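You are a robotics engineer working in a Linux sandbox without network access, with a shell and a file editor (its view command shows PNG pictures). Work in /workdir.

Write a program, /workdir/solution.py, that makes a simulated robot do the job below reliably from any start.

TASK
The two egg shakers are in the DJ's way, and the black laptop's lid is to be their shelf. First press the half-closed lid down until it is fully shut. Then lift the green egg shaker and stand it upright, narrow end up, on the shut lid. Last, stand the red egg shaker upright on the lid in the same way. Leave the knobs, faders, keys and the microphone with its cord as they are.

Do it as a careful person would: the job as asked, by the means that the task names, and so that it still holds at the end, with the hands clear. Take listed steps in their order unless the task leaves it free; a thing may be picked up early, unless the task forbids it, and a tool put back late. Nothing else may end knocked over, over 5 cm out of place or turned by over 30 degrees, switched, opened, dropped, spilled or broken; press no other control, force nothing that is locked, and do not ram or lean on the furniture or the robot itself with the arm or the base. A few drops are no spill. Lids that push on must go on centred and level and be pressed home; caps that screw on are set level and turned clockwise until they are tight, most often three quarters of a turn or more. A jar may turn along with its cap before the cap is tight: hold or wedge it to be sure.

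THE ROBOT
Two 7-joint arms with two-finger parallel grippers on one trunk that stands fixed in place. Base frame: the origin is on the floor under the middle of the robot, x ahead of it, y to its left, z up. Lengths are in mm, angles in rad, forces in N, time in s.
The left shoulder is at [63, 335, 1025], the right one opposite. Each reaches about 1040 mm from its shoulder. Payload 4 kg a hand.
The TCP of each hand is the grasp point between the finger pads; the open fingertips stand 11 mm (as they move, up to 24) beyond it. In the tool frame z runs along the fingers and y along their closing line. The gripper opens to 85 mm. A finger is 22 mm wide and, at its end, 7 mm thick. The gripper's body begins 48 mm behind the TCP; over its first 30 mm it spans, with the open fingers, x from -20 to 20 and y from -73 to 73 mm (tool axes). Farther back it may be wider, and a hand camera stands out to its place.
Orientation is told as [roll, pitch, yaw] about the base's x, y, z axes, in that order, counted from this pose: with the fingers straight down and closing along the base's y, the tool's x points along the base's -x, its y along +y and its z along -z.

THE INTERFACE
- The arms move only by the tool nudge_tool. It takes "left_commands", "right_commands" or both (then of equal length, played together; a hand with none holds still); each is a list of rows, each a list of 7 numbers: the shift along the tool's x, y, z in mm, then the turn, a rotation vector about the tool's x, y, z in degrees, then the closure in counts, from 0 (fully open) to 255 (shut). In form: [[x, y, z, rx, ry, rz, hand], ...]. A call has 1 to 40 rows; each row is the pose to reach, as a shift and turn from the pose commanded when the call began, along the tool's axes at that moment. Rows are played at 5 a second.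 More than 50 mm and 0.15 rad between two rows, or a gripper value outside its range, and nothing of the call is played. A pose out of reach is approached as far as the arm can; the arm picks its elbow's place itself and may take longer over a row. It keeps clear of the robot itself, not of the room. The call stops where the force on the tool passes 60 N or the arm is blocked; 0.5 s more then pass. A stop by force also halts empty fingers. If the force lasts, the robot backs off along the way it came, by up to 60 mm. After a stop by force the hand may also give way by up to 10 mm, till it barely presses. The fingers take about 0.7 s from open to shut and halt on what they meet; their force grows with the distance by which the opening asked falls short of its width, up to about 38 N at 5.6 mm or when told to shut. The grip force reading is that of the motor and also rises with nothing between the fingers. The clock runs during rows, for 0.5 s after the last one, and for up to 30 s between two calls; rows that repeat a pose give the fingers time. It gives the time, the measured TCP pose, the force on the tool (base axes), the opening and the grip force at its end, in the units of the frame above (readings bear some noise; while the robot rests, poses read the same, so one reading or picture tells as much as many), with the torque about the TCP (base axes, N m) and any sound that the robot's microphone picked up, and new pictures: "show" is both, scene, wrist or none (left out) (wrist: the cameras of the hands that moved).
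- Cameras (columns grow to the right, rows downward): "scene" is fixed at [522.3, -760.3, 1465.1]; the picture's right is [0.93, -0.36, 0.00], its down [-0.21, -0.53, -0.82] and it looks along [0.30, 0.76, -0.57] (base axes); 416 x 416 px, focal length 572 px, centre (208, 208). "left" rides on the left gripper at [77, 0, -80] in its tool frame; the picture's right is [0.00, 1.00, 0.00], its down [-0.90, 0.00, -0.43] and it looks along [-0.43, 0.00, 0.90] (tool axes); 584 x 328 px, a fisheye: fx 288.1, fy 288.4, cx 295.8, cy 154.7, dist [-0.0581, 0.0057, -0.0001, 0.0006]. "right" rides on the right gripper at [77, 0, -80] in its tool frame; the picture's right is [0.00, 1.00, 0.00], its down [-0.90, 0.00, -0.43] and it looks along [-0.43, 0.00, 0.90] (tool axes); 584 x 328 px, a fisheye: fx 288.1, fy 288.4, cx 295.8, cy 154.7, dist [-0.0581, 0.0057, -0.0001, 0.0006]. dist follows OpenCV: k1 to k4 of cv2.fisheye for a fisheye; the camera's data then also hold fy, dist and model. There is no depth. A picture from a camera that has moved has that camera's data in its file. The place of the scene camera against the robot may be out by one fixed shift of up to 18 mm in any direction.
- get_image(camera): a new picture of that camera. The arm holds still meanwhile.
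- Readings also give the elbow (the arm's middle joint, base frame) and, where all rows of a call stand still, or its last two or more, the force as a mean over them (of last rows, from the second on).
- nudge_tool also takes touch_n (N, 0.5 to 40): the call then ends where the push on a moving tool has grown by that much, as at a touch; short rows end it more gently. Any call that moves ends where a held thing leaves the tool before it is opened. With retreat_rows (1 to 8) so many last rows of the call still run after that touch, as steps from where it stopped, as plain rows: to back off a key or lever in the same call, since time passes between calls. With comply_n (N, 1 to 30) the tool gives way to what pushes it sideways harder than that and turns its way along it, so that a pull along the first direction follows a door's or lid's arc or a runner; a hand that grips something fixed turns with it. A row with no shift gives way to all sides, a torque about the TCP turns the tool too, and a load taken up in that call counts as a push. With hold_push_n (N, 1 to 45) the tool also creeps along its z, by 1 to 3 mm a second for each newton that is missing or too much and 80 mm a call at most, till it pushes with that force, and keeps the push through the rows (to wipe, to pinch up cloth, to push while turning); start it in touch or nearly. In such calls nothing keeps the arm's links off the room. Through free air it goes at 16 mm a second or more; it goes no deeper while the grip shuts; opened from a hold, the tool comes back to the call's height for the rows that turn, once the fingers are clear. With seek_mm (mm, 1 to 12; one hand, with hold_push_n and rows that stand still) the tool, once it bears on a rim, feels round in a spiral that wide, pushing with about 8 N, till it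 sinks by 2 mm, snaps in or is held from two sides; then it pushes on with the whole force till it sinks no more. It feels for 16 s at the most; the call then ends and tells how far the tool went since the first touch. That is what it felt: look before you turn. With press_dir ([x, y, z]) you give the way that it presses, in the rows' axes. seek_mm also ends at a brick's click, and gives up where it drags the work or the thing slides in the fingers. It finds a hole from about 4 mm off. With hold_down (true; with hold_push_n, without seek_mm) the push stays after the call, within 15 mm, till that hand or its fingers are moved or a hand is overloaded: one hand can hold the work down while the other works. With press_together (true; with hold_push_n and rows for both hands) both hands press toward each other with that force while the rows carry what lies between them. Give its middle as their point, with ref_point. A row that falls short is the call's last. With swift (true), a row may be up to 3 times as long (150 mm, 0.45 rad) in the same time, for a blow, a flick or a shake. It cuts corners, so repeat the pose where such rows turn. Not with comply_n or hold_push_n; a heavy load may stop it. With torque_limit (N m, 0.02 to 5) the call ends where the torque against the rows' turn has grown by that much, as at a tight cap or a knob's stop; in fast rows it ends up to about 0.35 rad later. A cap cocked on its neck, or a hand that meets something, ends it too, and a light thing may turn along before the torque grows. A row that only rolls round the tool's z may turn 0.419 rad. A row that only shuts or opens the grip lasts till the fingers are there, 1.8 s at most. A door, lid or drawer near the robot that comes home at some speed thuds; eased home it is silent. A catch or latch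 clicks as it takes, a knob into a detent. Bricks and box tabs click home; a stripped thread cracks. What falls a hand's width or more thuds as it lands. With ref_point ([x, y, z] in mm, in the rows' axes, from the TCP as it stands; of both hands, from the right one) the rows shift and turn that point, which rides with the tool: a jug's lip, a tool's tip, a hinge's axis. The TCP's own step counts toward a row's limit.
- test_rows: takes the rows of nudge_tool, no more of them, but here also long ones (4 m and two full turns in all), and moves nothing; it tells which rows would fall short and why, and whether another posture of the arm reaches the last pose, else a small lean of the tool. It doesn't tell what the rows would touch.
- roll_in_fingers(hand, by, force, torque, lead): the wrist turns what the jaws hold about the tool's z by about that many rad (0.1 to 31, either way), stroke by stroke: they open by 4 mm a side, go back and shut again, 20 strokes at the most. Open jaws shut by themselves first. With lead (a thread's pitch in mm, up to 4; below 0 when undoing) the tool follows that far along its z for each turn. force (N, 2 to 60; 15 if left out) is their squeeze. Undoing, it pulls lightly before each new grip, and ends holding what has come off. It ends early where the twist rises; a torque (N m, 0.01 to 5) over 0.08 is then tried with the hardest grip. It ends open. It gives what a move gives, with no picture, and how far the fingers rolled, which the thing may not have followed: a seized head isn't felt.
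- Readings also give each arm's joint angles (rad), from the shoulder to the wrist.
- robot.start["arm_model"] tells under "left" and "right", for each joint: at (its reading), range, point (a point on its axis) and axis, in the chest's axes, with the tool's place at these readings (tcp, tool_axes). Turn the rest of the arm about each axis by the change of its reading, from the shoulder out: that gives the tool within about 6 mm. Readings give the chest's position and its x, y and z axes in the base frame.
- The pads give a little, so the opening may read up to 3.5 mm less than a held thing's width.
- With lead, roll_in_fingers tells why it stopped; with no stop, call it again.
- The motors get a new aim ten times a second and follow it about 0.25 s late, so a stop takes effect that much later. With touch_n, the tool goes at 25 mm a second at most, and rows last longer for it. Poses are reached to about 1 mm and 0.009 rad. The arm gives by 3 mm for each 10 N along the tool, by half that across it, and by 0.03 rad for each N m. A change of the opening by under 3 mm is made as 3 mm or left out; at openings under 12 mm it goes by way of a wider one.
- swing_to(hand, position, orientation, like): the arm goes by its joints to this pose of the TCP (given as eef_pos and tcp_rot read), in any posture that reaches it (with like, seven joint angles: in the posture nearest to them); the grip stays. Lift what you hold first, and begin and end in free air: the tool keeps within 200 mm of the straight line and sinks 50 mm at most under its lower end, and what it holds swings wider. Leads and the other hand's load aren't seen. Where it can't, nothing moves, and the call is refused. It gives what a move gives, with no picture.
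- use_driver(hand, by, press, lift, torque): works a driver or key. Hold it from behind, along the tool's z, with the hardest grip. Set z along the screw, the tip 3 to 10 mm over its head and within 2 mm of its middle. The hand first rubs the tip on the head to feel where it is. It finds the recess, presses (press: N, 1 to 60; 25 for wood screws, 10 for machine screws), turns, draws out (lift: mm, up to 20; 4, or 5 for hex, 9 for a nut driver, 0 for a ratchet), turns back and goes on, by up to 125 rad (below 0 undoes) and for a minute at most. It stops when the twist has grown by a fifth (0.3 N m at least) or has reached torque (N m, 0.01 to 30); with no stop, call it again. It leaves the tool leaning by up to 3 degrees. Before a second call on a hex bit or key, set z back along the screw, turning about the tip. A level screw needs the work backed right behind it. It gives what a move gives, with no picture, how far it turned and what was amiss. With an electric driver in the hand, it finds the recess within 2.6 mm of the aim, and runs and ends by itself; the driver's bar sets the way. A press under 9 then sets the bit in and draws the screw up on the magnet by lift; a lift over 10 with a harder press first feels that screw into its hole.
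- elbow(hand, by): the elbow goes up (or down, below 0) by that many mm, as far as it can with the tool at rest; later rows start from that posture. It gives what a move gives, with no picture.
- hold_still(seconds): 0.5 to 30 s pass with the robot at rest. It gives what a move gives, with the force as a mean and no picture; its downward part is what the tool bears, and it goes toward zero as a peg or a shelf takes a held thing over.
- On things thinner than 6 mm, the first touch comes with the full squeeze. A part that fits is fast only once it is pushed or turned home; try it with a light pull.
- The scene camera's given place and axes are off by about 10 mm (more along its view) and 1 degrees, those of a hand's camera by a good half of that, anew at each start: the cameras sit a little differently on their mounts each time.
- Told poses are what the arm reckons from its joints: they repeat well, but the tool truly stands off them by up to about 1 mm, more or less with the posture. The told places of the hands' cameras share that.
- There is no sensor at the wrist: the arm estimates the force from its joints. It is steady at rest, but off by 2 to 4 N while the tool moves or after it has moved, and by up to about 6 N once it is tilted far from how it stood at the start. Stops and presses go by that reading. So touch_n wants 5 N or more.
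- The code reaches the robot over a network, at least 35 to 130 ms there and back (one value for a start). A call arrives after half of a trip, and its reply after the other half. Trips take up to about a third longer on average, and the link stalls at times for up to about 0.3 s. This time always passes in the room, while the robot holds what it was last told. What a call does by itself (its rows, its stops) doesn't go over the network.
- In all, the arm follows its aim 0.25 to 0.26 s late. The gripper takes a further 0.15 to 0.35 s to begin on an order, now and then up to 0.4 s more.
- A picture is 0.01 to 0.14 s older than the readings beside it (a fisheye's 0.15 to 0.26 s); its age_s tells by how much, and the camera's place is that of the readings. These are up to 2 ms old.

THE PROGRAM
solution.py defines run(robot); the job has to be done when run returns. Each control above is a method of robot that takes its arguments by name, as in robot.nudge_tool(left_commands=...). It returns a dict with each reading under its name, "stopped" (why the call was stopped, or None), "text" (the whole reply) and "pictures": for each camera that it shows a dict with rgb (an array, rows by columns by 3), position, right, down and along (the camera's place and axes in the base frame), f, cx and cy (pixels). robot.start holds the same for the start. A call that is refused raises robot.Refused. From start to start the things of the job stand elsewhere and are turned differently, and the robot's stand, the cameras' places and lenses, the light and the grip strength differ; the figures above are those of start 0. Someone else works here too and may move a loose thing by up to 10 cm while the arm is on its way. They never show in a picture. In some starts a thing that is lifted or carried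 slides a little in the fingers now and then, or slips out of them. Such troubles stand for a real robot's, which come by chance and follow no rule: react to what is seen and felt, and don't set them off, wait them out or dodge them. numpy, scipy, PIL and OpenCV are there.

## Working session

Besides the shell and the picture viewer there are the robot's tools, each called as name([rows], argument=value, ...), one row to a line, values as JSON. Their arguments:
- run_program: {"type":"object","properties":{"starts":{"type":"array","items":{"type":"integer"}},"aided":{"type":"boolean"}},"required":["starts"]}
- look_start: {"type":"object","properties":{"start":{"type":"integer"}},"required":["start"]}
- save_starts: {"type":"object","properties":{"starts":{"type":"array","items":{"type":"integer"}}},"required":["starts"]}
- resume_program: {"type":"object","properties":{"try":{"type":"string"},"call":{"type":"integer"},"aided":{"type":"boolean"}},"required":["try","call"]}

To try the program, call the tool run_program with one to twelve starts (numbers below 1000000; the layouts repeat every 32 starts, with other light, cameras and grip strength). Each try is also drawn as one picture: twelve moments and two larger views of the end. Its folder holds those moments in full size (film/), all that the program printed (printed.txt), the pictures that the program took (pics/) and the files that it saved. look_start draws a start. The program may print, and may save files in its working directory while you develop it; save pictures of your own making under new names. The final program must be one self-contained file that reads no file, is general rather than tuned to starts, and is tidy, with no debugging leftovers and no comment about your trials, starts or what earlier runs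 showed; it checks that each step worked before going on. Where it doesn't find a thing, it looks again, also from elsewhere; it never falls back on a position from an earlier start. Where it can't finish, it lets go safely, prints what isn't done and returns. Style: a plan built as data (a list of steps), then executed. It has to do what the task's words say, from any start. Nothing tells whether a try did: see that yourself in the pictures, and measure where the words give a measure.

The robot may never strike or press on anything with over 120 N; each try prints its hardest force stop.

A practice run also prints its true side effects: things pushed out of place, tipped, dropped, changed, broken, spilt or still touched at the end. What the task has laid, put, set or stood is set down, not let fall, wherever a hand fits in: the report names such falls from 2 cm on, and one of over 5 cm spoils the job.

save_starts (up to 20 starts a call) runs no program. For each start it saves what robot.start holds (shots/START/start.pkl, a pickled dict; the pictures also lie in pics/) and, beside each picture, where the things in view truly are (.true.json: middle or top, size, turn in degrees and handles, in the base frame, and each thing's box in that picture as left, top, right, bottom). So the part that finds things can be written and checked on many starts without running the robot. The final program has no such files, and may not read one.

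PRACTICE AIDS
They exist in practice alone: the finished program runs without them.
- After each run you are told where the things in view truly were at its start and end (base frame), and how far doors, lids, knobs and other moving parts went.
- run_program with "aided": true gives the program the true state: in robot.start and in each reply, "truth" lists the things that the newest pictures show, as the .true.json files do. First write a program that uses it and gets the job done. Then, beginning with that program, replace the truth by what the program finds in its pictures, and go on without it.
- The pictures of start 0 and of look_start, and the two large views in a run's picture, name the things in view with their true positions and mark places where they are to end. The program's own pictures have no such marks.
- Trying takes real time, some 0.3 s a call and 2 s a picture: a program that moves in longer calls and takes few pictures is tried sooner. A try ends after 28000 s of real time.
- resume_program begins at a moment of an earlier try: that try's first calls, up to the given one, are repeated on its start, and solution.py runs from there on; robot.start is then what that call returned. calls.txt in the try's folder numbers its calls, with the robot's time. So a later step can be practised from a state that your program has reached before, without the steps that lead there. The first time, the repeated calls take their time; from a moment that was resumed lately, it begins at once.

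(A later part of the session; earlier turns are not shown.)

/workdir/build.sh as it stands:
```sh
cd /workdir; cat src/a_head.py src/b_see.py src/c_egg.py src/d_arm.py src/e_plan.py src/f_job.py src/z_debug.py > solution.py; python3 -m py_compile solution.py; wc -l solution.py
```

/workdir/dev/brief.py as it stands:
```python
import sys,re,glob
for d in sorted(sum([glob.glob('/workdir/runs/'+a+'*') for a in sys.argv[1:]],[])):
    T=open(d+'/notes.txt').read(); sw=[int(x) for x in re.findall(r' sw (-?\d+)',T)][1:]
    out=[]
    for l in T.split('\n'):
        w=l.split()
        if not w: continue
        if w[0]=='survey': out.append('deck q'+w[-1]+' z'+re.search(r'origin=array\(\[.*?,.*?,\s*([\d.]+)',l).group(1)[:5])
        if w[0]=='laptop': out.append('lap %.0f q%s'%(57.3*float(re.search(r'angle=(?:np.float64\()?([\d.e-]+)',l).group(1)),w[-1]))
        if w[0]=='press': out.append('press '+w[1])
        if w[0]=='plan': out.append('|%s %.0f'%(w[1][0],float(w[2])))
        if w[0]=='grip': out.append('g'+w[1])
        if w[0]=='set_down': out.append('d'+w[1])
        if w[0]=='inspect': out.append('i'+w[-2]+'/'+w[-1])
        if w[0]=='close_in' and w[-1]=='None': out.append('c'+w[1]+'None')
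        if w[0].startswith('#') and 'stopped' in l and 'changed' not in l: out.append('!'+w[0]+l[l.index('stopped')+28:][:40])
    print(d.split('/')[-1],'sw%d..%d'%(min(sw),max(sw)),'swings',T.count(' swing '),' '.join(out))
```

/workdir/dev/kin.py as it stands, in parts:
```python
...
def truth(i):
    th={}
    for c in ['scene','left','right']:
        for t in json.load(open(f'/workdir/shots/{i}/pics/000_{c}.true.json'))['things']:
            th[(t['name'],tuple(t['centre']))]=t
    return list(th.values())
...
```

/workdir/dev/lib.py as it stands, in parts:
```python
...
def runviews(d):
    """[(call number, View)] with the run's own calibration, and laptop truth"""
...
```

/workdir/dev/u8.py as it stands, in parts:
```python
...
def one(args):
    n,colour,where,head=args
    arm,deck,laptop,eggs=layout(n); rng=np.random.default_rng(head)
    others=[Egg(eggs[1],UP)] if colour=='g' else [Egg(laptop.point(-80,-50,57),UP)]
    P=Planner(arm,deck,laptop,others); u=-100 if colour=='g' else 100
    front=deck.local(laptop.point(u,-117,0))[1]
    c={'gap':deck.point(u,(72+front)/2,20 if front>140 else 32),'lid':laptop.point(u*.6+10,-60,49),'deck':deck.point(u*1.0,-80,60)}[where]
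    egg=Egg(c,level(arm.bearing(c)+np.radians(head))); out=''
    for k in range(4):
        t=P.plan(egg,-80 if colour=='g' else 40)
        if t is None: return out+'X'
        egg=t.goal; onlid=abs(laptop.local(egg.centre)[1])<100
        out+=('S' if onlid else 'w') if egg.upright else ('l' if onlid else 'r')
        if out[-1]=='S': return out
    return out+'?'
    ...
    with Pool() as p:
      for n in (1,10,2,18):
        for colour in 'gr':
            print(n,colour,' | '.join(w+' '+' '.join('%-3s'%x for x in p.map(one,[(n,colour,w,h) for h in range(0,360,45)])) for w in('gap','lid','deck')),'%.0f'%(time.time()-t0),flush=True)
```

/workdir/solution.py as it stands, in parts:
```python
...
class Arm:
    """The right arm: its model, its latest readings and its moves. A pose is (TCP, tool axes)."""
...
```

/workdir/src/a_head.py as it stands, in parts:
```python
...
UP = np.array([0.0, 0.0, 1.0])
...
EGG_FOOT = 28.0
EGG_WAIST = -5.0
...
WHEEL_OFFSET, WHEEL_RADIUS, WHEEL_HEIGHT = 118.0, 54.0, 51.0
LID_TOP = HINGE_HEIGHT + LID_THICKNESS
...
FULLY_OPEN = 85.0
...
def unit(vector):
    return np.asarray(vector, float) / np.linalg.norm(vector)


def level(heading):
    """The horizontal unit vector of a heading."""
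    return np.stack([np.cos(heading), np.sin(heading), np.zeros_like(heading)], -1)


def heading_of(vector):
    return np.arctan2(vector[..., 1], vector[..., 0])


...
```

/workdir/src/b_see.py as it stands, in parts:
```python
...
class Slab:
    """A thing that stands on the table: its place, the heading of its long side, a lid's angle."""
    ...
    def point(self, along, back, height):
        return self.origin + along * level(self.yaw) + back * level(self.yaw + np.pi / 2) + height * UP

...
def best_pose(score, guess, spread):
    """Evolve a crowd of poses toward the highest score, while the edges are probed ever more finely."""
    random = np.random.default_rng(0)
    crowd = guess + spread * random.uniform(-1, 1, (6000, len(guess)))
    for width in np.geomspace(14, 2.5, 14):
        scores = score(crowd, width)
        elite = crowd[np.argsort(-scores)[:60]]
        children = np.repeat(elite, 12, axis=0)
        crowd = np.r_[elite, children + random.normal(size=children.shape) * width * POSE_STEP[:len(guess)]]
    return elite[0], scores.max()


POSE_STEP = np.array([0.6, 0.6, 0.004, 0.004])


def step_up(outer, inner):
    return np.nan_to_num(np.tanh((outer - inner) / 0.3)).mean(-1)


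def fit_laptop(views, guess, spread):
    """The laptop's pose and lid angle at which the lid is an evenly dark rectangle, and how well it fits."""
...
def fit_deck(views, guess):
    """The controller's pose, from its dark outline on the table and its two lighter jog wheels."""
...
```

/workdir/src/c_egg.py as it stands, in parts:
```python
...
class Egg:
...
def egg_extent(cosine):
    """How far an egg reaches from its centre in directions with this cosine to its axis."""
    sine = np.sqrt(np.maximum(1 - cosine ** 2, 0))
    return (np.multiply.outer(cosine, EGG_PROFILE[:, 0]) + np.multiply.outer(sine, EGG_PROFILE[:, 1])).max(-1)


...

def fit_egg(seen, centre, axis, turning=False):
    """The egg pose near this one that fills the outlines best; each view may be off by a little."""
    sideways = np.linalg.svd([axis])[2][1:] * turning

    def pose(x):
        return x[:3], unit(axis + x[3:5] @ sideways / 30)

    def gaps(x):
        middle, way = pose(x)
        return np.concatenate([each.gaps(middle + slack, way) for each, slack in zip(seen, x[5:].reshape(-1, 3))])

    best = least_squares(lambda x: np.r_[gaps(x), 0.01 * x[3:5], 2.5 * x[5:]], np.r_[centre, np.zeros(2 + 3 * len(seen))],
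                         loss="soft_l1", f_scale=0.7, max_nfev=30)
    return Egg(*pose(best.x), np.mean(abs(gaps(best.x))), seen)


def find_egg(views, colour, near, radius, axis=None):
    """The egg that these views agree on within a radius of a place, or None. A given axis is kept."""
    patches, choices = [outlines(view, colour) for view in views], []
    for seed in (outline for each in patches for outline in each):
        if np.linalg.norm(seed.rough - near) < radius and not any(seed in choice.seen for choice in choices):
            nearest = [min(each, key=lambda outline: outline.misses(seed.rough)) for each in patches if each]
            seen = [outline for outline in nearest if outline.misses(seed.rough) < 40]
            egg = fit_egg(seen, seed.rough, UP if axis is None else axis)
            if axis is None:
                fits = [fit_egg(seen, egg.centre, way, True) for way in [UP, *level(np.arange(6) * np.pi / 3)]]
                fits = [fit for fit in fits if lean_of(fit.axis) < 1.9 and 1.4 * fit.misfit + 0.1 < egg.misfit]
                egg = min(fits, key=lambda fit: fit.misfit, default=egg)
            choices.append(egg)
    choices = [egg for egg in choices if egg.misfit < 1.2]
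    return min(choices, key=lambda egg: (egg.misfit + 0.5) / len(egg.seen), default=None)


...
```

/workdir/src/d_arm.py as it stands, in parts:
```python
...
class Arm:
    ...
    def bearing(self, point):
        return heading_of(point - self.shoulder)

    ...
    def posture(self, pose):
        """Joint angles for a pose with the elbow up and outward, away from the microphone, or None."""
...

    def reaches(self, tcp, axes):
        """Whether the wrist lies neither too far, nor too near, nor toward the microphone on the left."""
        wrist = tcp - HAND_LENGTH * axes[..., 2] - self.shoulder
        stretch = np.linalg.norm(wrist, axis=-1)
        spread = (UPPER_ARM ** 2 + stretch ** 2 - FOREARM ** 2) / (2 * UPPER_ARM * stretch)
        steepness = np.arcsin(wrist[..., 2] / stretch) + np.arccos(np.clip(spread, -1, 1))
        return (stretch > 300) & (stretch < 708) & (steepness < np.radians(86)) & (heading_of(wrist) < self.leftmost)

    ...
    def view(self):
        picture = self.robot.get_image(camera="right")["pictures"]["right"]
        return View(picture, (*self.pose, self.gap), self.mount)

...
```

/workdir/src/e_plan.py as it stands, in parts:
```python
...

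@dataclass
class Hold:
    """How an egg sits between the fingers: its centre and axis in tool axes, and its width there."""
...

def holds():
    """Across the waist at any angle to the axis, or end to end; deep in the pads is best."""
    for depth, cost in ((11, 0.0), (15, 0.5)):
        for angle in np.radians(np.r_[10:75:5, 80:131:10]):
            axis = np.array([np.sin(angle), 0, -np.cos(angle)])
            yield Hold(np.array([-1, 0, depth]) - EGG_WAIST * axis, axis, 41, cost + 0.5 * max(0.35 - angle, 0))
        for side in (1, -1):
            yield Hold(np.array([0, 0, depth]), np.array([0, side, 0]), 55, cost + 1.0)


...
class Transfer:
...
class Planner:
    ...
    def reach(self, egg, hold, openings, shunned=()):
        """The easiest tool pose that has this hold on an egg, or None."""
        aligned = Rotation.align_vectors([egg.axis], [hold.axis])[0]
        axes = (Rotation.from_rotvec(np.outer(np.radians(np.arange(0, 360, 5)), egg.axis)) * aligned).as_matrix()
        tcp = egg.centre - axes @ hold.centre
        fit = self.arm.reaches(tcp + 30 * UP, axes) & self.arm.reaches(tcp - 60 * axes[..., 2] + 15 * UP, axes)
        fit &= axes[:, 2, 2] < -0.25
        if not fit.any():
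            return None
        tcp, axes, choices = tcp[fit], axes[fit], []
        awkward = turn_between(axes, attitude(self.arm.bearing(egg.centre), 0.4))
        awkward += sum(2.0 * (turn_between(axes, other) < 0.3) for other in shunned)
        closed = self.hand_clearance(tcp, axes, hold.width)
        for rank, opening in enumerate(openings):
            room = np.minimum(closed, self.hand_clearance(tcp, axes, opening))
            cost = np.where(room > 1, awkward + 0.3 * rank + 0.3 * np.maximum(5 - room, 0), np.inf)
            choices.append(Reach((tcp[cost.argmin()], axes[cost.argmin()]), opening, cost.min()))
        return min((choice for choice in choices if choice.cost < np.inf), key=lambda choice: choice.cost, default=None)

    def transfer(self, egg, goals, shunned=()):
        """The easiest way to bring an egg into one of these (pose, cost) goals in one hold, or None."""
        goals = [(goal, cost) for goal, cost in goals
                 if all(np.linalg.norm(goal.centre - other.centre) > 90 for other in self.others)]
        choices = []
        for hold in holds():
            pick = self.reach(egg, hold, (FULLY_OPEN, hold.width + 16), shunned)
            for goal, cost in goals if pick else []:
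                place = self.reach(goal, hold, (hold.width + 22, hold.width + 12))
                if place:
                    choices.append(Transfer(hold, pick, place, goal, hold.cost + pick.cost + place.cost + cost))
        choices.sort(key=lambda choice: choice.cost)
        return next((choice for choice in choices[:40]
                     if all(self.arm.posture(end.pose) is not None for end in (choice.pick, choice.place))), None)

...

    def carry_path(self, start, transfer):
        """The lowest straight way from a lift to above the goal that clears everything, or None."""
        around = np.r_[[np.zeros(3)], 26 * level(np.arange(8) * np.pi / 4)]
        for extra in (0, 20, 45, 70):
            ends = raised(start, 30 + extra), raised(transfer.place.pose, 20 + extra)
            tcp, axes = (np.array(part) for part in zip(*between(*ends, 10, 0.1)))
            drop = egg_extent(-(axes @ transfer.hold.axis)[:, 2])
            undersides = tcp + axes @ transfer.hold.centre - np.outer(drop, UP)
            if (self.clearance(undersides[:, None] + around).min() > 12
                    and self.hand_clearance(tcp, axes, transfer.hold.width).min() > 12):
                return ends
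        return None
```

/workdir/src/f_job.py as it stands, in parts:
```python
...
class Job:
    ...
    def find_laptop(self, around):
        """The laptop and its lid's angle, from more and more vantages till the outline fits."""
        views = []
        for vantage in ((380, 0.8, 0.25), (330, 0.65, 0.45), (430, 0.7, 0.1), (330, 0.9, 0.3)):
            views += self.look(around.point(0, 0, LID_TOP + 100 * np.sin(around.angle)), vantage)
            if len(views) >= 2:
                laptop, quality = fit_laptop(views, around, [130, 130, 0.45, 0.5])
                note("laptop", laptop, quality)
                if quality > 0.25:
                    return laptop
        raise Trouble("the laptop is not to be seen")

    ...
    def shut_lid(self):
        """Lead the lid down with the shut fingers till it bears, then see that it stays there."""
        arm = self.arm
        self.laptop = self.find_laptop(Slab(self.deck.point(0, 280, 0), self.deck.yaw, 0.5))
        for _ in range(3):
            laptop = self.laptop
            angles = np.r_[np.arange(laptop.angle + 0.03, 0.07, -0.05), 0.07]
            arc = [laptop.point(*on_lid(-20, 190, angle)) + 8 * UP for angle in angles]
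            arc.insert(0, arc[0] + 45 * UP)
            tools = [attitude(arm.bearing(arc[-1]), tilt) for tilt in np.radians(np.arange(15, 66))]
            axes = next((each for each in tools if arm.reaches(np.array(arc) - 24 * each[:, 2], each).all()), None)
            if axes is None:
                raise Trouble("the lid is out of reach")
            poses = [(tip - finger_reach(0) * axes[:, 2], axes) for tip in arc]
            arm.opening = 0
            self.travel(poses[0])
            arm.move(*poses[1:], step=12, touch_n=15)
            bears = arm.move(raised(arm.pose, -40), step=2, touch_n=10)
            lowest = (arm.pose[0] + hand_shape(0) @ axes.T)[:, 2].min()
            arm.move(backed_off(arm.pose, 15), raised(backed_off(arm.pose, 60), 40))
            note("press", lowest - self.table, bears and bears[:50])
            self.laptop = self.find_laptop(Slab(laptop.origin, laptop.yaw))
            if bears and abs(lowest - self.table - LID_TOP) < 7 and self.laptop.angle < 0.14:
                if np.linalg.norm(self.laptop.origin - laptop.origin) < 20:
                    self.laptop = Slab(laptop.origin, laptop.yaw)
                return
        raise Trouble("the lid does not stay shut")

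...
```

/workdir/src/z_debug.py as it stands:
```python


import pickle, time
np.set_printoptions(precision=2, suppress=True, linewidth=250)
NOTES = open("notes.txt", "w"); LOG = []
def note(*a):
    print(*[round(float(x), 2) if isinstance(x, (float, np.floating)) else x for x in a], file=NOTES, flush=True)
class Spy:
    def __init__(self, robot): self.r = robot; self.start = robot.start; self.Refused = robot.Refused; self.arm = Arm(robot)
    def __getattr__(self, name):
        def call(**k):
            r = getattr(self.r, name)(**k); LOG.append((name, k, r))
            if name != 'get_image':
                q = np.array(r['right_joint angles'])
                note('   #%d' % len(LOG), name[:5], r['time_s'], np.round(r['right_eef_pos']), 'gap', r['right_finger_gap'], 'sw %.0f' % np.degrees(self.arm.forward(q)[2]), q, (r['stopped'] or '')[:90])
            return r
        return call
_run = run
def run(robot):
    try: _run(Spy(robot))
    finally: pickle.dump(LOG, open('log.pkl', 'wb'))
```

View /workdir/dev/v.png

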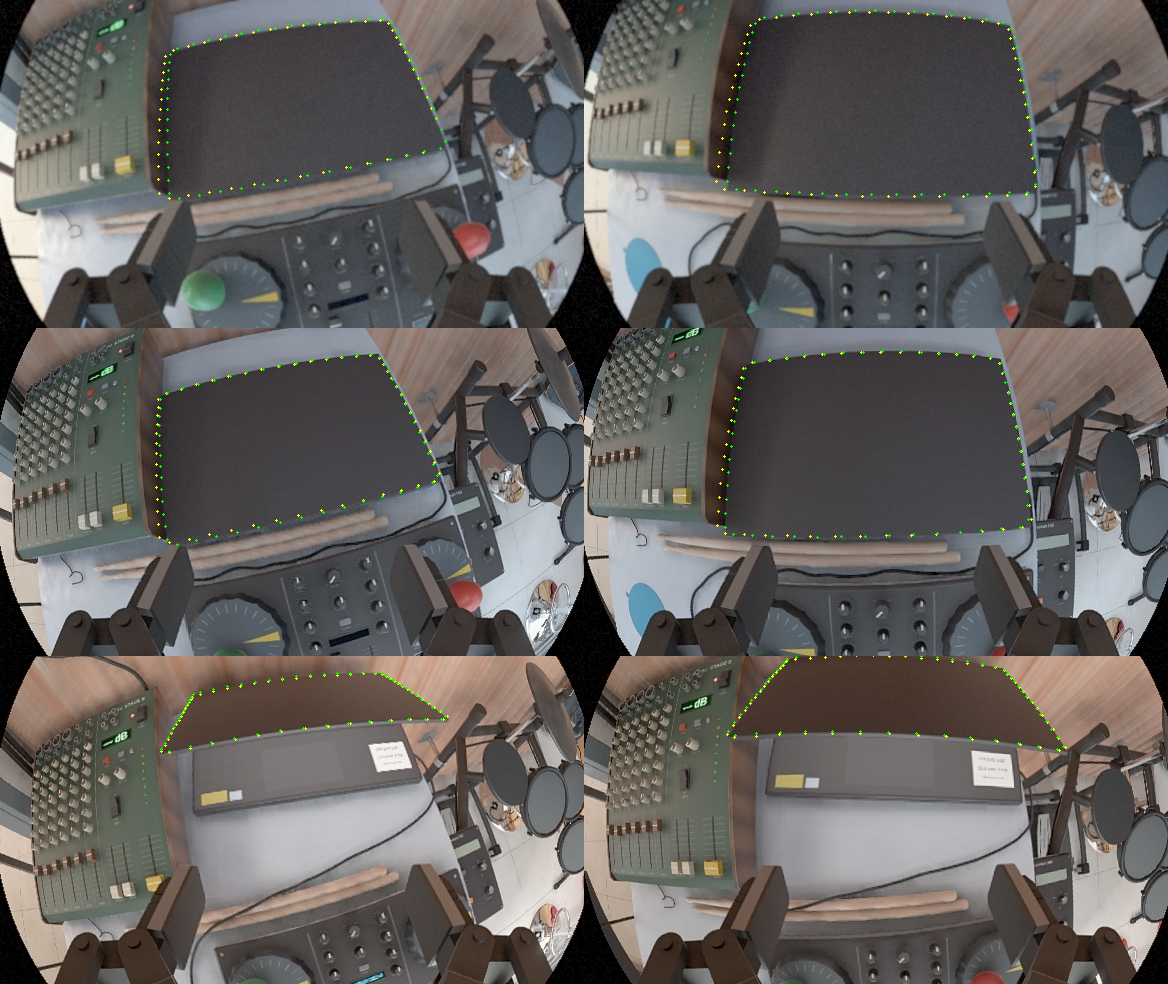

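```bash
cd /workdir; python3 - <<'E'
s=open('src/b_see.py').read()
s=s.replace('''def step_up(outer, inner):
    return np.nan_to_num(np.tanh((outer - inner) / 0.3)).mean(-1)
''','''def edge_score(light, dark):
    """The mean step in brightness; a step the wrong way still counts half as an edge."""
    return np.nan_to_num(np.tanh(np.maximum(light - dark, 0.5 * (dark - light)) / 0.25)).mean(-1)
''').replace("step_up(","edge_score(")
s=s.replace('''POSE_STEP = np.array([0.6, 0.6, 0.004, 0.004])


''','').replace("    crowd = guess + spread","    stride = np.array([0.6, 0.6, 0.004, 0.004])[:len(guess)]\n    crowd = guess + spread").replace("* width * POSE_STEP[:len(guess)]]","* width * stride]")
open('src/b_see.py','w').write(s)
s=open('src/c_egg.py').read()
a=s.index('def fit_egg('); b=s.index('def find_egg(')
s=s[:a]+'''def fit_egg(seen, centre, axis, turning=False):
    """The egg pose near this one that fills the outlines best.

    Beside the pose, the fit allows for blur that swells all outlines and for a small shift of each view.
    """
    sideways = np.linalg.svd([axis])[2][1:] * turning
    stiffness = np.r_[0, 0, 0, 0.01, 0.01, 3, np.full(3 * len(seen), 2.5)]

    def pose(x):
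        return centre + x[:3], unit(axis + x[3:5] @ sideways / 30)

    def gaps(x):
        middle, way = pose(x)
        return x[5] + np.concatenate([each.gaps(middle + shift, way) for each, shift in zip(seen, x[6:].reshape(-1, 3))])

    best = least_squares(lambda x: np.r_[gaps(x), stiffness * x], np.zeros(len(stiffness)), loss="soft_l1", max_nfev=30)
    return Egg(*pose(best.x), np.mean(abs(gaps(best.x))), seen)


'''+s[b:]
open('src/c_egg.py','w').write(s)
E
cat > dev/u10.py <<'E'
exec(open('/workdir/dev/lib.py').read())
for d in sorted(glob.glob('/workdir/runs/00[67]*')):
    V,lap,L=runviews(d); out=[]
    for idx,a in (((4,5),.5),((6,7),0)):
        vs=[V[i][1] for i in idx]; lap.angle=a
        f,q=fit_laptop(vs,lap,[130,130,.45,.5]); out.append('%s %s %.2f'%((f.origin-lap.origin)[:2],np.degrees([f.yaw-lap.yaw,f.angle]),q))
        out.append('wrong %.2f'%max(fit_laptop(vs,Slab(lap.point(u,v,0),lap.yaw,a),[40,40,.45,.5])[1] for u,v in((0,-250),(-250,0),(0,200),(250,0))))
    T=kin.truth(int(d.split('start')[1])%32); E=sorted([np.array(x['centre']) for x in T if x['name']=='egg shaker'],key=lambda c:-c[1])
    dk,q=fit_deck([v for _,v in V[:4]],Slab(np.r_[(E[0]+E[1])[:2]/2,800],heading_of(E[1]-E[0]))); out.append('deck %.2f %.1f'%(q,np.degrees(dk.yaw)))
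    for c,k in(('green',-2),('red',-2),('red',-4)):
        e=find_egg([v for _,v in V[k:][:2]],c,lap.point(0,-50,57),200); out.append('%.1f/%.2f'%(e.centre[2]-857,e.misfit))
    print(d[-3:],' | '.join(out))
E
python3 dev/u10.py
```

```text
rt2 [-2.7 -3. ] [ 0. 30.] 0.69 | wrong 0.01 | [-1.2 -2.7] [0.3 0. ] 0.68 | wrong 0.04 | deck 0.73 -43.9 | 3.0/0.18 | 4.0/0.18 | 0.2/0.18
rt1 [-4.8 -0.8] [ 0.  30.7] 0.44 | wrong 0.01 | [-10.1   3.8] [-0.8  4.1] 0.30 | wrong 0.01 | deck 0.63 -44.2 | 0.4/0.21 | 1.1/0.14 | 1.5/0.18
t10 [-1.5  1.8] [ 0.2 30.2] 0.52 | wrong 0.01 | [-2.3  7.8] [-0.2  3. ] 0.43 | wrong 0.03 | deck 0.68 -89.4 | 1.9/0.19 | 2.4/0.14 | 0.4/0.14
t35 [-4.  -0.3] [-0.9 29.7] 0.60 | wrong 0.05 | [-2.8  1.9] [-0.6  0. ] 0.66 | wrong 0.07 | deck 0.67 -44.6 | 3.9/0.19 | 3.7/0.15 | 2.2/0.19
t50 [-1.3 -1.1] [ 0.3 28.7] 0.37 | wrong 0.04 | [-0.6  0.7] [0.2 0. ] 0.67 | wrong -0.03 | deck 0.66 -44.4 | 1.7/0.30 | 2.3/0.13 | 1.0/0.19
t58 [-2.5 -2.9] [ 0.1 30.4] 0.46 | wrong -0.03 | [-7.   1.4] [-0.2  3.7] 0.46 | wrong -0.01 | deck 0.66 -44.2 | 3.2/0.36 | 3.9/0.12 | 1.3/0.15
t62 [-0.2 -1.4] [ 0.1 30.2] 0.68 | wrong -0.00 | [0.6 0.1] [-0.2  0. ] 0.44 | wrong 0.06 | deck 0.69 -44.3 | 3.3/0.21 | 3.8/0.15 | 2.2/0.14
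```

```bash
cd /workdir; python3 - <<'E'
s=open('src/e_plan.py').read()
a=s.index('def holds():'); b=s.index('@dataclass\nclass Reach')
s=s[:a]+'''def holds(skews, angles):
    """Holds with the egg's axis at these angles (degrees) to the pads' faces and to the fingers."""
    found = []
    for (depth, cost), skew, angle in product(((11, 0.0), (15, 0.5)), np.radians(skews), np.radians(angles)):
        axis = np.array([np.cos(skew) * np.sin(angle), np.sin(skew), -np.cos(skew) * np.cos(angle)])
        centre = np.array([-1, 0, depth]) - EGG_WAIST * np.cos(skew) ** 2 * axis
        width = egg_extent(axis[1]) + egg_extent(-axis[1])
        found.append(Hold(centre, axis, width, cost + 1.5 * abs(axis[1]) + 0.5 * max(0.35 - abs(angle), 0)))
    return found


SQUARE_HOLDS = holds([0], range(10, 75, 5))
OTHER_HOLDS = (holds([0], range(80, 131, 10)) + holds([0, -20, 20, -40, 40], range(-130, -39, 15))
               + holds([-20, 20, -40, 40], range(40, 131, 15)) + holds([-65, 65], range(-150, 151, 60))
               + holds([-90, 90], [90]))


'''+s[b:]
s=s.replace('''        fit = self.arm.reaches(tcp + 30 * UP, axes) & self.arm.reaches(tcp - 60 * axes[..., 2] + 15 * UP, axes)
''','''        fit = self.arm.reaches(tcp + 25 * UP, axes, 722) & self.arm.reaches(tcp - 60 * axes[..., 2] + 15 * UP, axes, 722)
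''')
s=s.replace('''        awkward += sum(2.0 *''','''        awkward += 1.0 * ~self.arm.reaches(tcp + 25 * UP, axes)
        awkward += sum(2.0 *''')
a=s.index('    def transfer('); b=s.index('    def carry_path(')
s=s[:a]+'''    def transfer(self, egg, goals, choice_of_holds, shunned=()):
        """The easiest way to bring an egg into one of these (pose, cost) goals in one hold, or None."""
        goals = [(goal, cost) for goal, cost in goals
                 if all(np.linalg.norm(goal.centre - other.centre) > 90 for other in self.others)]
        choices = []
        for hold in choice_of_holds:
            pick = self.reach(egg, hold, (FULLY_OPEN, hold.width + 16), shunned)
            for goal, cost in goals if pick else []:
                place = self.reach(goal, hold, (hold.width + 22, hold.width + 12))
                if place:
                    choices.append(Transfer(hold, pick, place, goal, hold.cost + pick.cost + place.cost + cost))
        choices.sort(key=lambda choice: choice.cost)
        return next((choice for choice in choices[:60]
                     if all(self.arm.posture(end.pose) is not None for end in (choice.pick, choice.place))), None)

    def plan(self, egg, along, shunned):
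        """Stand the egg on the lid near a spot; failing that, put it where that can be done next."""
        shelf = [(Egg(self.laptop.point(spot, -50, LID_TOP + EGG_FOOT), UP), abs(spot - along) / 100)
                 for spot in range(-120, 121, 40)]
        wheels = [self.deck.point(side * WHEEL_OFFSET, 0, WHEEL_HEIGHT) for side in (-1, 1)]
        standing = shelf + [(Egg(wheel + EGG_FOOT * UP, UP), 2.0) for wheel in wheels
                            if not (egg.upright and np.linalg.norm(egg.centre - wheel) < 70)]
        direct = self.transfer(egg, standing, SQUARE_HOLDS, shunned)
        if direct and direct.cost < 6:
            return direct
        lying = [Egg(rest + 20 * UP, level(self.arm.bearing(rest) + veer))
                 for rest in wheels + [self.laptop.point(-90, -55, LID_TOP)] for veer in np.radians([-140, -100, 100, 140])]
        onward = [(pose, self.transfer(pose, standing[1::2] + standing[-2:], SQUARE_HOLDS[6:13])) for pose in lying]
        stopovers = [(pose, then.cost) for pose, then in onward if then]
        return self.transfer(egg, standing + stopovers, SQUARE_HOLDS + OTHER_HOLDS, shunned)

'''+s[b:]
open('src/e_plan.py','w').write(s)
s=open('src/d_arm.py').read()
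s=s.replace("def reaches(self, tcp, axes):","def reaches(self, tcp, axes, furthest=706):").replace("(stretch < 708)","(stretch < furthest)")
open('src/d_arm.py','w').write(s)
s=open('src/f_job.py').read()
s=s.replace("((380, 0.8, 0.25), (330, 0.65, 0.45), (430, 0.7, 0.1), (330, 0.9, 0.3))","((420, 0.8, 0.25), (360, 0.7, 0.45), (460, 0.7, 0.1), (330, 0.9, 0.3))")
s=s.replace("""                if quality > 0.25:
                    return laptop""","""                if quality > 0.18:
                    return laptop""").replace("if quality > 0.25:","if quality > 0.4:").replace("self.deck.point(0, 280, 0)","self.deck.point(0, 300, 0)")
open('src/f_job.py','w').write(s)
s=open('dev/u8.py').read()
s=s.replace("-80 if colour=='g' else 40)","-80 if colour=='g' else 40,[])").replace("('gap','lid','deck')","('gap','lid')").replace("(1,10,2,18)","(1,10,18)")
s=s.replace("        if out[-1]=='S': return out","        if k==0: out='%.0f'%t.cost+out\n        if out[-1]=='S': return out").replace("%-3s","%-4s")
open('dev/u8.py','w').write(s)
E
sh build.sh; OMP_NUM_THREADS=1 timeout 570 python3 dev/u8.py
```

```text
1025 solution.py
1 g gap 6rS  6rS  6rS  6rS  5S   5S   5rS  5rS  | lid 6rS  6rS  6rS  5S   4S   6S   5rS  6rS  8
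1 r gap X    7rS  8rS  7rS  6rS  6rS  12rS X    | lid 9rwS 7rS  7rS  6rS  5wS  5S   5rS  X    19
10 g gap 5rS  3S   8rS  7rS  5rS  5S   5lS  5lS  | lid 5rS  6rS  6rS  5rS  4S   4S   3S   4S   30
10 r gap 6rS  2S   6rS  6rS  6rS  4S   6rS  6rS  | lid 5rS  5rS  3S   5S   4S   3S   3S   5rS  45
18 g gap 5rS  5rS  6rS  5rS  4S   3S   4S   5rS  | lid X    7rS  6rS  5rS  4S   5rS  5rS  7rS  53
18 r gap 8rS  7rS  6rS  5S   3S   5S   5rS  6rS  | lid X    7rS  7rS  6rS  6wS  6rS  5rS  7rS  63
```

```bash
cd /workdir; python3 - <<'E'
s=open('src/e_plan.py').read()
a=s.index('        lying = [Egg('); b=s.index('        return self.transfer(egg, standing + stopovers')
s=s[:a]+'''        stopovers = []
        for rest, veer in product(wheels + [self.laptop.point(-90, -55, LID_TOP)], (-140, -100, -50, 0, 50, 100, 140)):
            lying = Egg(rest + 20 * UP, level(self.arm.bearing(rest) + np.radians(veer)))
            onward = self.transfer(lying, standing[1::2] + standing[-2:], SQUARE_HOLDS[6:13])
            if onward or np.linalg.norm(rest - self.arm.shoulder) < np.linalg.norm(egg.centre - self.arm.shoulder) - 50:
                stopovers.append((lying, onward.cost if onward else 8.0))
'''+s[b:]
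open('src/e_plan.py','w').write(s)
s=open('src/z_debug.py').read()
s=s.replace('''        def call(**k):
            r = getattr(self.r, name)(**k); LOG.append((name, k, r))
''','''        def call(**k):
            rows = k.get('right_commands')
            if DROP and rows and rows[0][6] == 255 and LOG[-1][2].get('right_finger_gap', 0) > 30 and np.linalg.norm(rows[-1][:3]) > 140:
                self.carries += 1
                if self.carries == self.which:
                    n = max(1, int(self.share * len(rows))); note('DROP', self.which, n, len(rows))
                    rows = [list(x) for x in rows[:n + 3]]
                    for x in rows[n - 1:]: x[6] = 100.
                    r = self.r.nudge_tool(right_commands=rows); LOG.append((name, k, r))
                    r = self.r.nudge_tool(right_commands=[[0, 0, 0, 0, 0, 0, 255]] * 3); LOG.append((name, k, r))
                    return dict(r, stopped='the held thing left the tool')
            r = getattr(self.r, name)(**k); LOG.append((name, k, r))
''')
s=s.replace("self.arm = Arm(robot)","self.arm = Arm(robot); g = np.random.default_rng(int(robot.start['pictures']['scene']['rgb'].sum())); self.carries = 0; self.which = g.integers(1, 3); self.share = g.uniform(0.05, 0.75)")
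s=s.replace("class Spy:","DROP = False\nclass Spy:")
open('src/z_debug.py','w').write(s)
s=open('dev/brief.py').read()
s=s.replace("        if w[0]=='grip'","        if w[0]=='DROP': out.append('DROP'+w[2]+'/'+w[3])\n        if w[0]=='grip'")
open('dev/brief.py','w').write(s)
E
sh build.sh; sed -i 's/^DROP = False/DROP = True/' solution.py
```

```text
1038 solution.py
```

run_program(starts=[33,34,36,37])

```text
start 33: the program ran to its end; ended at 113 s after 81 calls; force stops 0; side effects: none; picture: runs/008_start33/film.png
truly, at the start (base frame, mm): laptop lid middle [948.0, -16.0, 885.0], turned to 30.0 degrees (shut 0.0, open 116.0); egg shaker middle [682.0, -88.0, 879.0], turned 42.0 degrees; laptop middle [938.0, -27.0, 810.0], turned -45.0 degrees; egg shaker middle [870.0, -297.0, 879.0], turned -19.0 degrees; broadcast microphone middle [407.0, 25.0, 1203.0], turned to -0.0 degrees (shut -40.0, open 30.0); microphone boom arm middle [521.0, 195.0, 1334.0], turned to -0.0 degrees (shut -22.0, open 25.0); controller left play key middle [574.0, -171.0, 837.0], slid to -0.0 (shut 0.0, open 2.0); jog wheel cover middle [487.0, 55.0, 800.0], turned 110.0 degrees; controller left cue key middle [593.0, -190.0, 837.0], slid to -0.0 (shut 0.0, open 2.0); controller left sync key middle [612.0, -209.0, 837.0], slid to -0.0 (shut 0.0, open 2.0); controller left pad one middle [595.0, -149.0, 837.0], slid to -0.0 (shut 0.0, open 2.0); controller left pad two middle [611.0, -164.0, 837.0], slid to -0.0 (shut 0.0, open 2.0); mixer channel one fader middle [594.0, 286.0, 880.0], slid to 57.0 (shut 0.0, open 60.0); controller left pad three middle [627.0, -180.0, 837.0], slid to -0.0 (shut 0.0, open 2.0); mixer channel two fader middle [612.0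, 263.0, 879.0], slid to 54.0 (shut 0.0, open 60.0); jog wheel cover middle [491.0, -60.0, 800.0], turned -153.0 degrees
truly, at the end (base frame, mm): laptop lid middle [936.0, -28.0, 826.0], turned to -0.0 degrees (shut 0.0, open 116.0); egg shaker middle [850.0, -6.0, 857.0], turned -10.0 degrees; laptop middle [938.0, -27.0, 810.0], turned -45.0 degrees; egg shaker middle [928.0, -95.0, 857.0], turned 3.0 degrees; broadcast microphone middle [407.0, 25.0, 1203.0], turned to -0.0 degrees (shut -40.0, open 30.0); controller left gain knob middle [776.0, -136.0, 846.0], turned to 135.0 degrees (shut 0.0, open 270.0); controller left treble knob middle [759.0, -154.0, 846.0], turned to 135.0 degrees (shut 0.0, open 270.0); controller browse knob middle [802.0, -164.0, 845.0], turned to 0.0 degrees (shut 0.0, open 270.0); controller master knob middle [781.0, -185.0, 846.0], turned to 135.0 degrees (shut 0.0, open 270.0); controller left bass knob middle [741.0, -172.0, 846.0], turned to 135.0 degrees (shut 0.0, open 270.0); controller right gain knob middle [831.0, -189.0, 846.0], turned to 135.0 degrees (shut 0.0, open 270.0); controller right treble knob middle [813.0, -207.0, 846.0], turned to 135.0 degrees (shut 0.0, open 270.0); controller left filter knob middle [724.0, -190.0, 846.0], turned to 135.0 degrees (shut 0.0, open 270.0); left jog wheel middle [684.0, -116.0, 844.0], turned to -0.8 degrees (shut 0.0, open 360.0); controller load key middle [764.0, -203.0, 837.0], slid to -0.0 (shut 0.0, open 2.0); controller right bass knob middle [796.0, -225.0, 846.0], turned to 135.0 degrees (shut 0.0, open 270.0)
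truly, parts that move: laptop lid turns from 0 (shut) to 116 (open) degrees: 30 at the start, -0 to 30 on the way, -0 at the end; broadcast microphone turns from -40 (shut) to 30 (open) degrees: -0 at the start, -0 to -0 on the way, -0 at the end; microphone boom arm turns from -22 (shut) to 25 (open) degrees: -0 at the start, -0 to -0 on the way, -0 at the end; controller left play key slides from 0 (shut) to 2 (open) mm: -0 at the start, -0 to -0 on the way, -0 at the end; controller left cue key slides from 0 (shut) to 2 (open) mm: -0 at the start, -0 to -0 on the way, -0 at the end; controller left sync key slides from 0 (shut) to 2 (open) mm: -0 at the start, -0 to -0 on the way, -0 at the end; controller left pad one slides from 0 (shut) to 2 (open) mm: -0 at the start, -0 to -0 on the way, -0 at the end; controller left pad two slides from 0 (shut) to 2 (open) mm: -0 at the start, -0 to -0 on the way, -0 at the end
Done: find the egg shakers and the controller.
Done: press the laptop's lid shut.
The green egg shaker slipped out of the fingers; looking for it.
Done: stand the green egg shaker on the lid.
Done: stand the red egg shaker on the lid.
Done: check the shelf with the hand clear.

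start 34: the program ran to its end; ended at 138 s after 90 calls; force stops 0; side effects: none; picture: runs/008_start34/film.png
truly, at the start (base frame, mm): laptop lid middle [989.0, -33.0, 884.0], turned to 29.3 degrees (shut 0.0, open 116.0); egg shaker middle [671.0, -160.0, 879.0], turned 35.0 degrees; laptop middle [979.0, -43.0, 810.0], turned -45.0 degrees; egg shaker middle [815.0, -346.0, 879.0], turned 143.0 degrees; mixer channel one fader middle [558.0, 250.0, 880.0], slid to 57.0 (shut 0.0, open 60.0); mixer channel one pan knob middle [586.0, 278.0, 886.0], turned to 135.0 degrees (shut 0.0, open 270.0); mixer channel one echo knob middle [602.0, 294.0, 889.0], turned to 0.0 degrees (shut 0.0, open 270.0); mixer channel two fader middle [576.0, 228.0, 879.0], slid to 54.0 (shut 0.0, open 60.0); mixer channel one monitor knob middle [618.0, 310.0, 892.0], turned to 0.0 degrees (shut 0.0, open 270.0); mixer channel two pan knob middle [607.0, 258.0, 886.0], turned to 135.0 degrees (shut 0.0, open 270.0); mixer channel one bass knob middle [634.0, 326.0, 895.0], turned to 135.0 degrees (shut 0.0, open 270.0); controller left play key middle [538.0, -206.0, 837.0], slid to -0.0 (shut 0.0, open 2.0); mixer channel two echo knob middle [623.0, 274.0, 889.0], turned to 0.0 degrees (shut 0.0, open 270.0); controller left cue key middle [558.0, -225.0, 837.0], slid to -0.0 (shut 0.0, open 2.0); mixer channel two monitor knob middle [639.0, 290.0, 892.0], turned to 0.0 degrees (shut 0.0, open 270.0); mixer channel three fader middle [599.0, 210.0, 880.0], slid to 57.0 (shut 0.0, open 60.0)
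truly, at the end (base frame, mm): laptop lid middle [978.0, -44.0, 826.0], turned to -0.0 degrees (shut 0.0, open 116.0); egg shaker middle [883.0, -24.0, 857.0], turned 39.0 degrees; laptop middle [979.0, -43.0, 810.0], turned -45.0 degrees; egg shaker middle [968.0, -109.0, 857.0], turned -94.0 degrees; controller left gain knob middle [741.0, -171.0, 846.0], turned to 135.0 degrees (shut 0.0, open 270.0); controller browse knob middle [767.0, -199.0, 845.0], turned to 0.0 degrees (shut 0.0, open 270.0); controller right gain knob middle [795.0, -225.0, 846.0], turned to 135.0 degrees (shut 0.0, open 270.0); controller left treble knob middle [724.0, -189.0, 846.0], turned to 135.0 degrees (shut 0.0, open 270.0); controller master knob middle [746.0, -221.0, 846.0], turned to 135.0 degrees (shut 0.0, open 270.0); controller right treble knob middle [778.0, -242.0, 846.0], turned to 135.0 degrees (shut 0.0, open 270.0); controller cord middle [806.0, -146.0, 806.0]; controller left bass knob middle [706.0, -207.0, 846.0], turned to 135.0 degrees (shut 0.0, open 270.0); controller right bass knob middle [760.0, -260.0, 846.0], turned to 135.0 degrees (shut 0.0, open 270.0); drumstick middle [723.0, -86.0, 807.0], turned 134.0 degrees; controller load key middle [729.0, -238.0, 837.0], slid to -0.0 (shut 0.0, open 2.0); drumstick middle [722.0, -65.0, 807.0], turned 134.0 degrees
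truly, parts that move: laptop lid turns from 0 (shut) to 116 (open) degrees: 29.3 at the start, -0 to 29.3 on the way, -0 at the end; mixer channel one fader slides from 0 (shut) to 60 (open) mm: 57 at the start, 57 to 57 on the way, 57 at the end; mixer channel one pan knob turns from 0 (shut) to 270 (open) degrees: 135 at the start, 135 to 135 on the way, 135 at the end; mixer channel one echo knob turns from 0 (shut) to 270 (open) degrees: 0 at the start, 0 to 0 on the way, 0 at the end; mixer channel two fader slides from 0 (shut) to 60 (open) mm: 54 at the start, 54 to 54 on the way, 54 at the end; mixer channel one monitor knob turns from 0 (shut) to 270 (open) degrees: 0 at the start, 0 to 0 on the way, 0 at the end; mixer channel two pan knob turns from 0 (shut) to 270 (open) degrees: 135 at the start, 135 to 135 on the way, 135 at the end; mixer channel one bass knob turns from 0 (shut) to 270 (open) degrees: 135 at the start, 135 to 135 on the way, 135 at the end
Done: find the egg shakers and the controller.
Done: press the laptop's lid shut.
Done: stand the green egg shaker on the lid.
The red egg shaker slipped out of the fingers; looking for it.
Done: stand the red egg shaker on the lid.
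Done: check the shelf with the hand clear.

start 36: the program ran to its end; ended at 120 s after 82 calls; force stops 0; side effects: none; picture: runs/008_start36/film.png
truly, at the start (base frame, mm): laptop lid middle [948.0, -87.0, 885.0], turned to 30.0 degrees (shut 0.0, open 116.0); egg shaker middle [687.0, -170.0, 879.0], turned -16.0 degrees; laptop middle [938.0, -97.0, 810.0], turned -45.0 degrees; egg shaker middle [855.0, -329.0, 879.0], turned 59.0 degrees; broadcast microphone middle [407.0, -46.0, 1203.0], turned to -0.0 degrees (shut -40.0, open 30.0); microphone yoke middle [439.0, -23.0, 1234.0], turned to 0.0 degrees (shut -60.0, open 60.0); microphone boom arm middle [521.0, 124.0, 1334.0], turned to -0.0 degrees (shut -22.0, open 25.0); controller left play key middle [574.0, -242.0, 837.0], slid to -0.0 (shut 0.0, open 2.0); controller left cue key middle [593.0, -261.0, 837.0], slid to -0.0 (shut 0.0, open 2.0); controller left sync key middle [612.0, -280.0, 837.0], slid to -0.0 (shut 0.0, open 2.0); controller left pad one middle [595.0, -220.0, 837.0], slid to -0.0 (shut 0.0, open 2.0); controller left pad two middle [611.0, -235.0, 837.0], slid to -0.0 (shut 0.0, open 2.0); controller left pad three middle [627.0, -251.0, 837.0], slid to -0.0 (shut 0.0, open 2.0); controller left pad four middle [643.0, -266.0, 837.0], slid to -0.0 (shut 0.0, open 2.0); controller left tempo slider middle [656.0, -283.0, 843.0], slid to 20.0 (shut 0.0, open 40.0); jog wheel cover middle [491.0, -130.0, 800.0], turned -153.0 degrees
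truly, at the end (base frame, mm): laptop lid middle [936.0, -99.0, 826.0], turned to -0.0 degrees (shut 0.0, open 116.0); egg shaker middle [839.0, -77.0, 857.0], turned -11.0 degrees; laptop middle [938.0, -97.0, 810.0], turned -45.0 degrees; egg shaker middle [923.0, -162.0, 857.0], turned 135.0 degrees; broadcast microphone middle [407.0, -46.0, 1203.0], turned to -0.0 degrees (shut -40.0, open 30.0); microphone yoke middle [439.0, -23.0, 1234.0], turned to 0.0 degrees (shut -60.0, open 60.0); controller left gain knob middle [776.0, -207.0, 846.0], turned to 135.0 degrees (shut 0.0, open 270.0); controller left treble knob middle [759.0, -225.0, 846.0], turned to 135.0 degrees (shut 0.0, open 270.0); microphone boom arm middle [521.0, 124.0, 1334.0], turned to -0.0 degrees (shut -22.0, open 25.0); controller browse knob middle [802.0, -235.0, 845.0], turned to 0.0 degrees (shut 0.0, open 270.0); controller left bass knob middle [741.0, -242.0, 846.0], turned to 135.0 degrees (shut 0.0, open 270.0); controller master knob middle [781.0, -256.0, 846.0], turned to 135.0 degrees (shut 0.0, open 270.0); left jog wheel middle [684.0, -186.0, 844.0], turned to -1.4 degrees (shut 0.0, open 360.0); controller left filter knob middle [724.0, -260.0, 846.0], turned to 135.0 degrees (shut 0.0, open 270.0); controller right gain knob middle [831.0, -260.0, 846.0], turned to 135.0 degrees (shut 0.0, open 270.0); controller right treble knob middle [813.0, -278.0, 846.0], turned to 135.0 degrees (shut 0.0, open 270.0)
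truly, parts that move: laptop lid turns from 0 (shut) to 116 (open) degrees: 30 at the start, -0 to 30 on the way, -0 at the end; broadcast microphone turns from -40 (shut) to 30 (open) degrees: -0 at the start, -0 to -0 on the way, -0 at the end; microphone yoke turns from -60 (shut) to 60 (open) degrees: 0 at the start, 0 to 0 on the way, 0 at the end; microphone boom arm turns from -22 (shut) to 25 (open) degrees: -0 at the start, -0 to -0 on the way, -0 at the end; controller left play key slides from 0 (shut) to 2 (open) mm: -0 at the start, -0 to -0 on the way, -0 at the end; controller left cue key slides from 0 (shut) to 2 (open) mm: -0 at the start, -0 to -0 on the way, -0 at the end; controller left sync key slides from 0 (shut) to 2 (open) mm: -0 at the start, -0 to -0 on the way, -0 at the end; controller left pad one slides from 0 (shut) to 2 (open) mm: -0 at the start, -0 to -0 on the way, -0 at the end
Done: find the egg shakers and the controller.
Done: press the laptop's lid shut.
Done: stand the green egg shaker on the lid.
The red egg shaker slipped out of the fingers; looking for it.
Done: stand the red egg shaker on the lid.
Done: check the shelf with the hand clear.

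start 37: the program ran to its end; ended at 141 s after 93 calls; force stops 0; side effects: none; picture: runs/008_start37/film.png
truly, at the start (base frame, mm): laptop lid middle [983.0, -52.0, 885.0], turned to 30.0 degrees (shut 0.0, open 116.0); egg shaker middle [737.0, -133.0, 879.0], turned -111.0 degrees; laptop middle [973.0, -62.0, 810.0], turned -45.0 degrees; egg shaker middle [880.0, -294.0, 879.0], turned -45.0 degrees; broadcast microphone middle [443.0, -11.0, 1203.0], turned to -0.0 degrees (shut -40.0, open 30.0); controller left play key middle [609.0, -206.0, 837.0], slid to -0.0 (shut 0.0, open 2.0); controller left cue key middle [628.0, -225.0, 837.0], slid to -0.0 (shut 0.0, open 2.0); controller left sync key middle [648.0, -244.0, 837.0], slid to -0.0 (shut 0.0, open 2.0); controller left pad one middle [631.0, -184.0, 837.0], slid to -0.0 (shut 0.0, open 2.0); controller left pad two middle [647.0, -200.0, 837.0], slid to -0.0 (shut 0.0, open 2.0); controller left pad three middle [662.0, -215.0, 837.0], slid to -0.0 (shut 0.0, open 2.0); controller left pad four middle [678.0, -231.0, 837.0], slid to -0.0 (shut 0.0, open 2.0); controller left tempo slider middle [692.0, -248.0, 843.0], slid to 20.0 (shut 0.0, open 40.0); controller crossfader middle [721.0, -318.0, 843.0], slid to 22.0 (shut 0.0, open 44.0); jog wheel cover middle [526.0, -95.0, 800.0], turned -153.0 degrees; controller right channel fader middle [757.0, -310.0, 843.0], slid to 0.0 (shut 0.0, open 40.0)
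truly, at the end (base frame, mm): laptop lid middle [972.0, -63.0, 826.0], turned to -0.0 degrees (shut 0.0, open 116.0); egg shaker middle [879.0, -43.0, 857.0], turned -121.0 degrees; laptop middle [973.0, -62.0, 810.0], turned -45.0 degrees; egg shaker middle [964.0, -128.0, 857.0], turned -21.0 degrees; broadcast microphone middle [443.0, -11.0, 1203.0], turned to -0.0 degrees (shut -40.0, open 30.0); controller left gain knob middle [812.0, -171.0, 846.0], turned to 135.0 degrees (shut 0.0, open 270.0); controller left treble knob middle [794.0, -189.0, 846.0], turned to 135.0 degrees (shut 0.0, open 270.0); controller browse knob middle [837.0, -199.0, 845.0], turned to 0.0 degrees (shut 0.0, open 270.0); controller left bass knob middle [777.0, -207.0, 846.0], turned to 135.0 degrees (shut 0.0, open 270.0); controller master knob middle [816.0, -221.0, 846.0], turned to 135.0 degrees (shut 0.0, open 270.0); controller right gain knob middle [866.0, -225.0, 846.0], turned to 135.0 degrees (shut 0.0, open 270.0); left jog wheel middle [720.0, -151.0, 844.0], turned to -1.7 degrees (shut 0.0, open 360.0); controller left filter knob middle [759.0, -225.0, 846.0], turned to 135.0 degrees (shut 0.0, open 270.0); controller right treble knob middle [848.0, -242.0, 846.0], turned to 135.0 degrees (shut 0.0, open 270.0); controller load key middle [800.0, -238.0, 837.0], slid to -0.0 (shut 0.0, open 2.0); controller right bass knob middle [831.0, -260.0, 846.0], turned to 135.0 degrees (shut 0.0, open 270.0)
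truly, parts that move: laptop lid turns from 0 (shut) to 116 (open) degrees: 30 at the start, -0 to 30 on the way, -0 at the end; broadcast microphone turns from -40 (shut) to 30 (open) degrees: -0 at the start, -0 to -0 on the way, -0 at the end; controller left play key slides from 0 (shut) to 2 (open) mm: -0 at the start, -0 to -0 on the way, -0 at the end; controller left cue key slides from 0 (shut) to 2 (open) mm: -0 at the start, -0 to -0 on the way, -0 at the end; controller left sync key slides from 0 (shut) to 2 (open) mm: -0 at the start, -0 to -0 on the way, -0 at the end; controller left pad one slides from 0 (shut) to 2 (open) mm: -0 at the start, -0 to -0 on the way, -0 at the end; controller left pad two slides from 0 (shut) to 2 (open) mm: -0 at the start, -0 to -0 on the way, -0 at the end; controller left pad three slides from 0 (shut) to 2 (open) mm: -0 at the start, -0 to -0 on the way, -0 at the end
Done: find the egg shakers and the controller.
Done: press the laptop's lid shut.
The green egg shaker slipped out of the fingers; looking for it.
Done: stand the green egg shaker on the lid.
Done: stand the red egg shaker on the lid.
Done: check the shelf with the hand clear.
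```

```bash
cd /workdir; python3 dev/brief.py 008; for n in 33 34 36 37; do echo == $n; sed -n '/DROP/,$p' runs/008_start$n/notes.txt | grep -E "^(inspect|plan|grip)" | head -7 | cut -c1-150; done
```

```text
008_start33 sw19..62 swings 1 deck q0.64 z800.1 lap 30 q0.6 press 28.72 lap 0 q0.36 |g 30 g38.9 DROP2/13 i0.55/2 |g 30 c0None g40.1 d-1.23 i0.18/2 |r 40 g38.9 d20.63 i0.17/2
008_start34 sw-4..70 swings 4 deck q0.67 z800.5 lap 30 q0.47 press 28.7 lap 0 q0.65 |g 40 g38.9 d2.83 i0.22/2 |r 50 g41.6 DROP3/17 i0.21/2 |r 50 |r 50 g39.9 d0.66 i0.17/2
008_start36 sw21..61 swings 1 deck q0.68 z799.9 lap 31 q0.39 press 29.54 lap 3 q0.42 |g 25 g40.4 d1.04 i0.18/2 |r 40 g40.4 DROP8/12 i0.19/2 |r 40 g38.8 d4.96 d5.16 i0.18/2
008_start37 sw-6..66 swings 4 deck q0.64 z798.2 lap 31 q0.61 press 30.51 lap 4 q0.49 |g 35 |g 35 g41.2 DROP2/13 i0.33/2 i0.3/3 |g 60 g41.2 d3.61 d3.71 i0.18/2 |r 50 g42.0 d2.94 i0.19/2
== 33
inspect green [744.16 -45.57 842.69] [0. 0. 1.] 0.55 2
plan green 30.0 [1.5  0.   6.67] 85.0 [844.05  -9.16 857.1 ] [0. 0. 1.] 0.38
grip 40.1
inspect green [849.96  -6.02 856.18] [0. 0. 1.] 0.18 2
plan red 40.0 [2.21 0.   7.17] 85.0 [929.53 -93.37 857.1 ] [0. 0. 1.] 0.64
grip 38.9
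inspect red [928.75 -95.2  856.4 ] [0. 0. 1.] 0.17 2
== 34
inspect red [ 821.23 -286.13  879.41] [0. 0. 1.] 0.21 2
plan red 50.0 [2.83 0.   7.79] 85.0 [ 968.22 -109.15  857.5 ] [0. 0. 1.] 0.98
plan red 50.0 [2.83 0.   7.79] 85.0 [ 968.22 -109.15  857.5 ] [0. 0. 1.] 0.98
grip 39.9
inspect red [ 969.77 -108.65  855.35] [0. 0. 1.] 0.17 2
== 36
inspect red [ 893.08 -174.82  857.79] [0. 0. 1.] 0.19 2
plan red 40.0 [2.21 0.   7.17] 85.0 [ 923.88 -161.46  856.97] [0. 0. 1.] 0.69
grip 38.8
inspect red [ 922.89 -161.64  857.88] [0. 0. 1.] 0.18 2
== 37
inspect green [ 746.35 -125.71  874.61] [0.62 0.53 0.57] 0.33 2
inspect green [ 746.34 -125.96  874.54] [0.62 0.53 0.57] 0.3 3
plan green 60.0 [3.33 0.   8.5 ] 85.0 [877.99 -43.28 855.23] [0. 0. 1.] 1.09
grip 41.2
inspect green [878.24 -43.23 858.9 ] [0. 0. 1.] 0.18 2
plan red 50.0 [2.83 0.   7.79] 85.0 [ 963.69 -127.28  855.23] [0. 0. 1.] 0.99
grip 42.0
```

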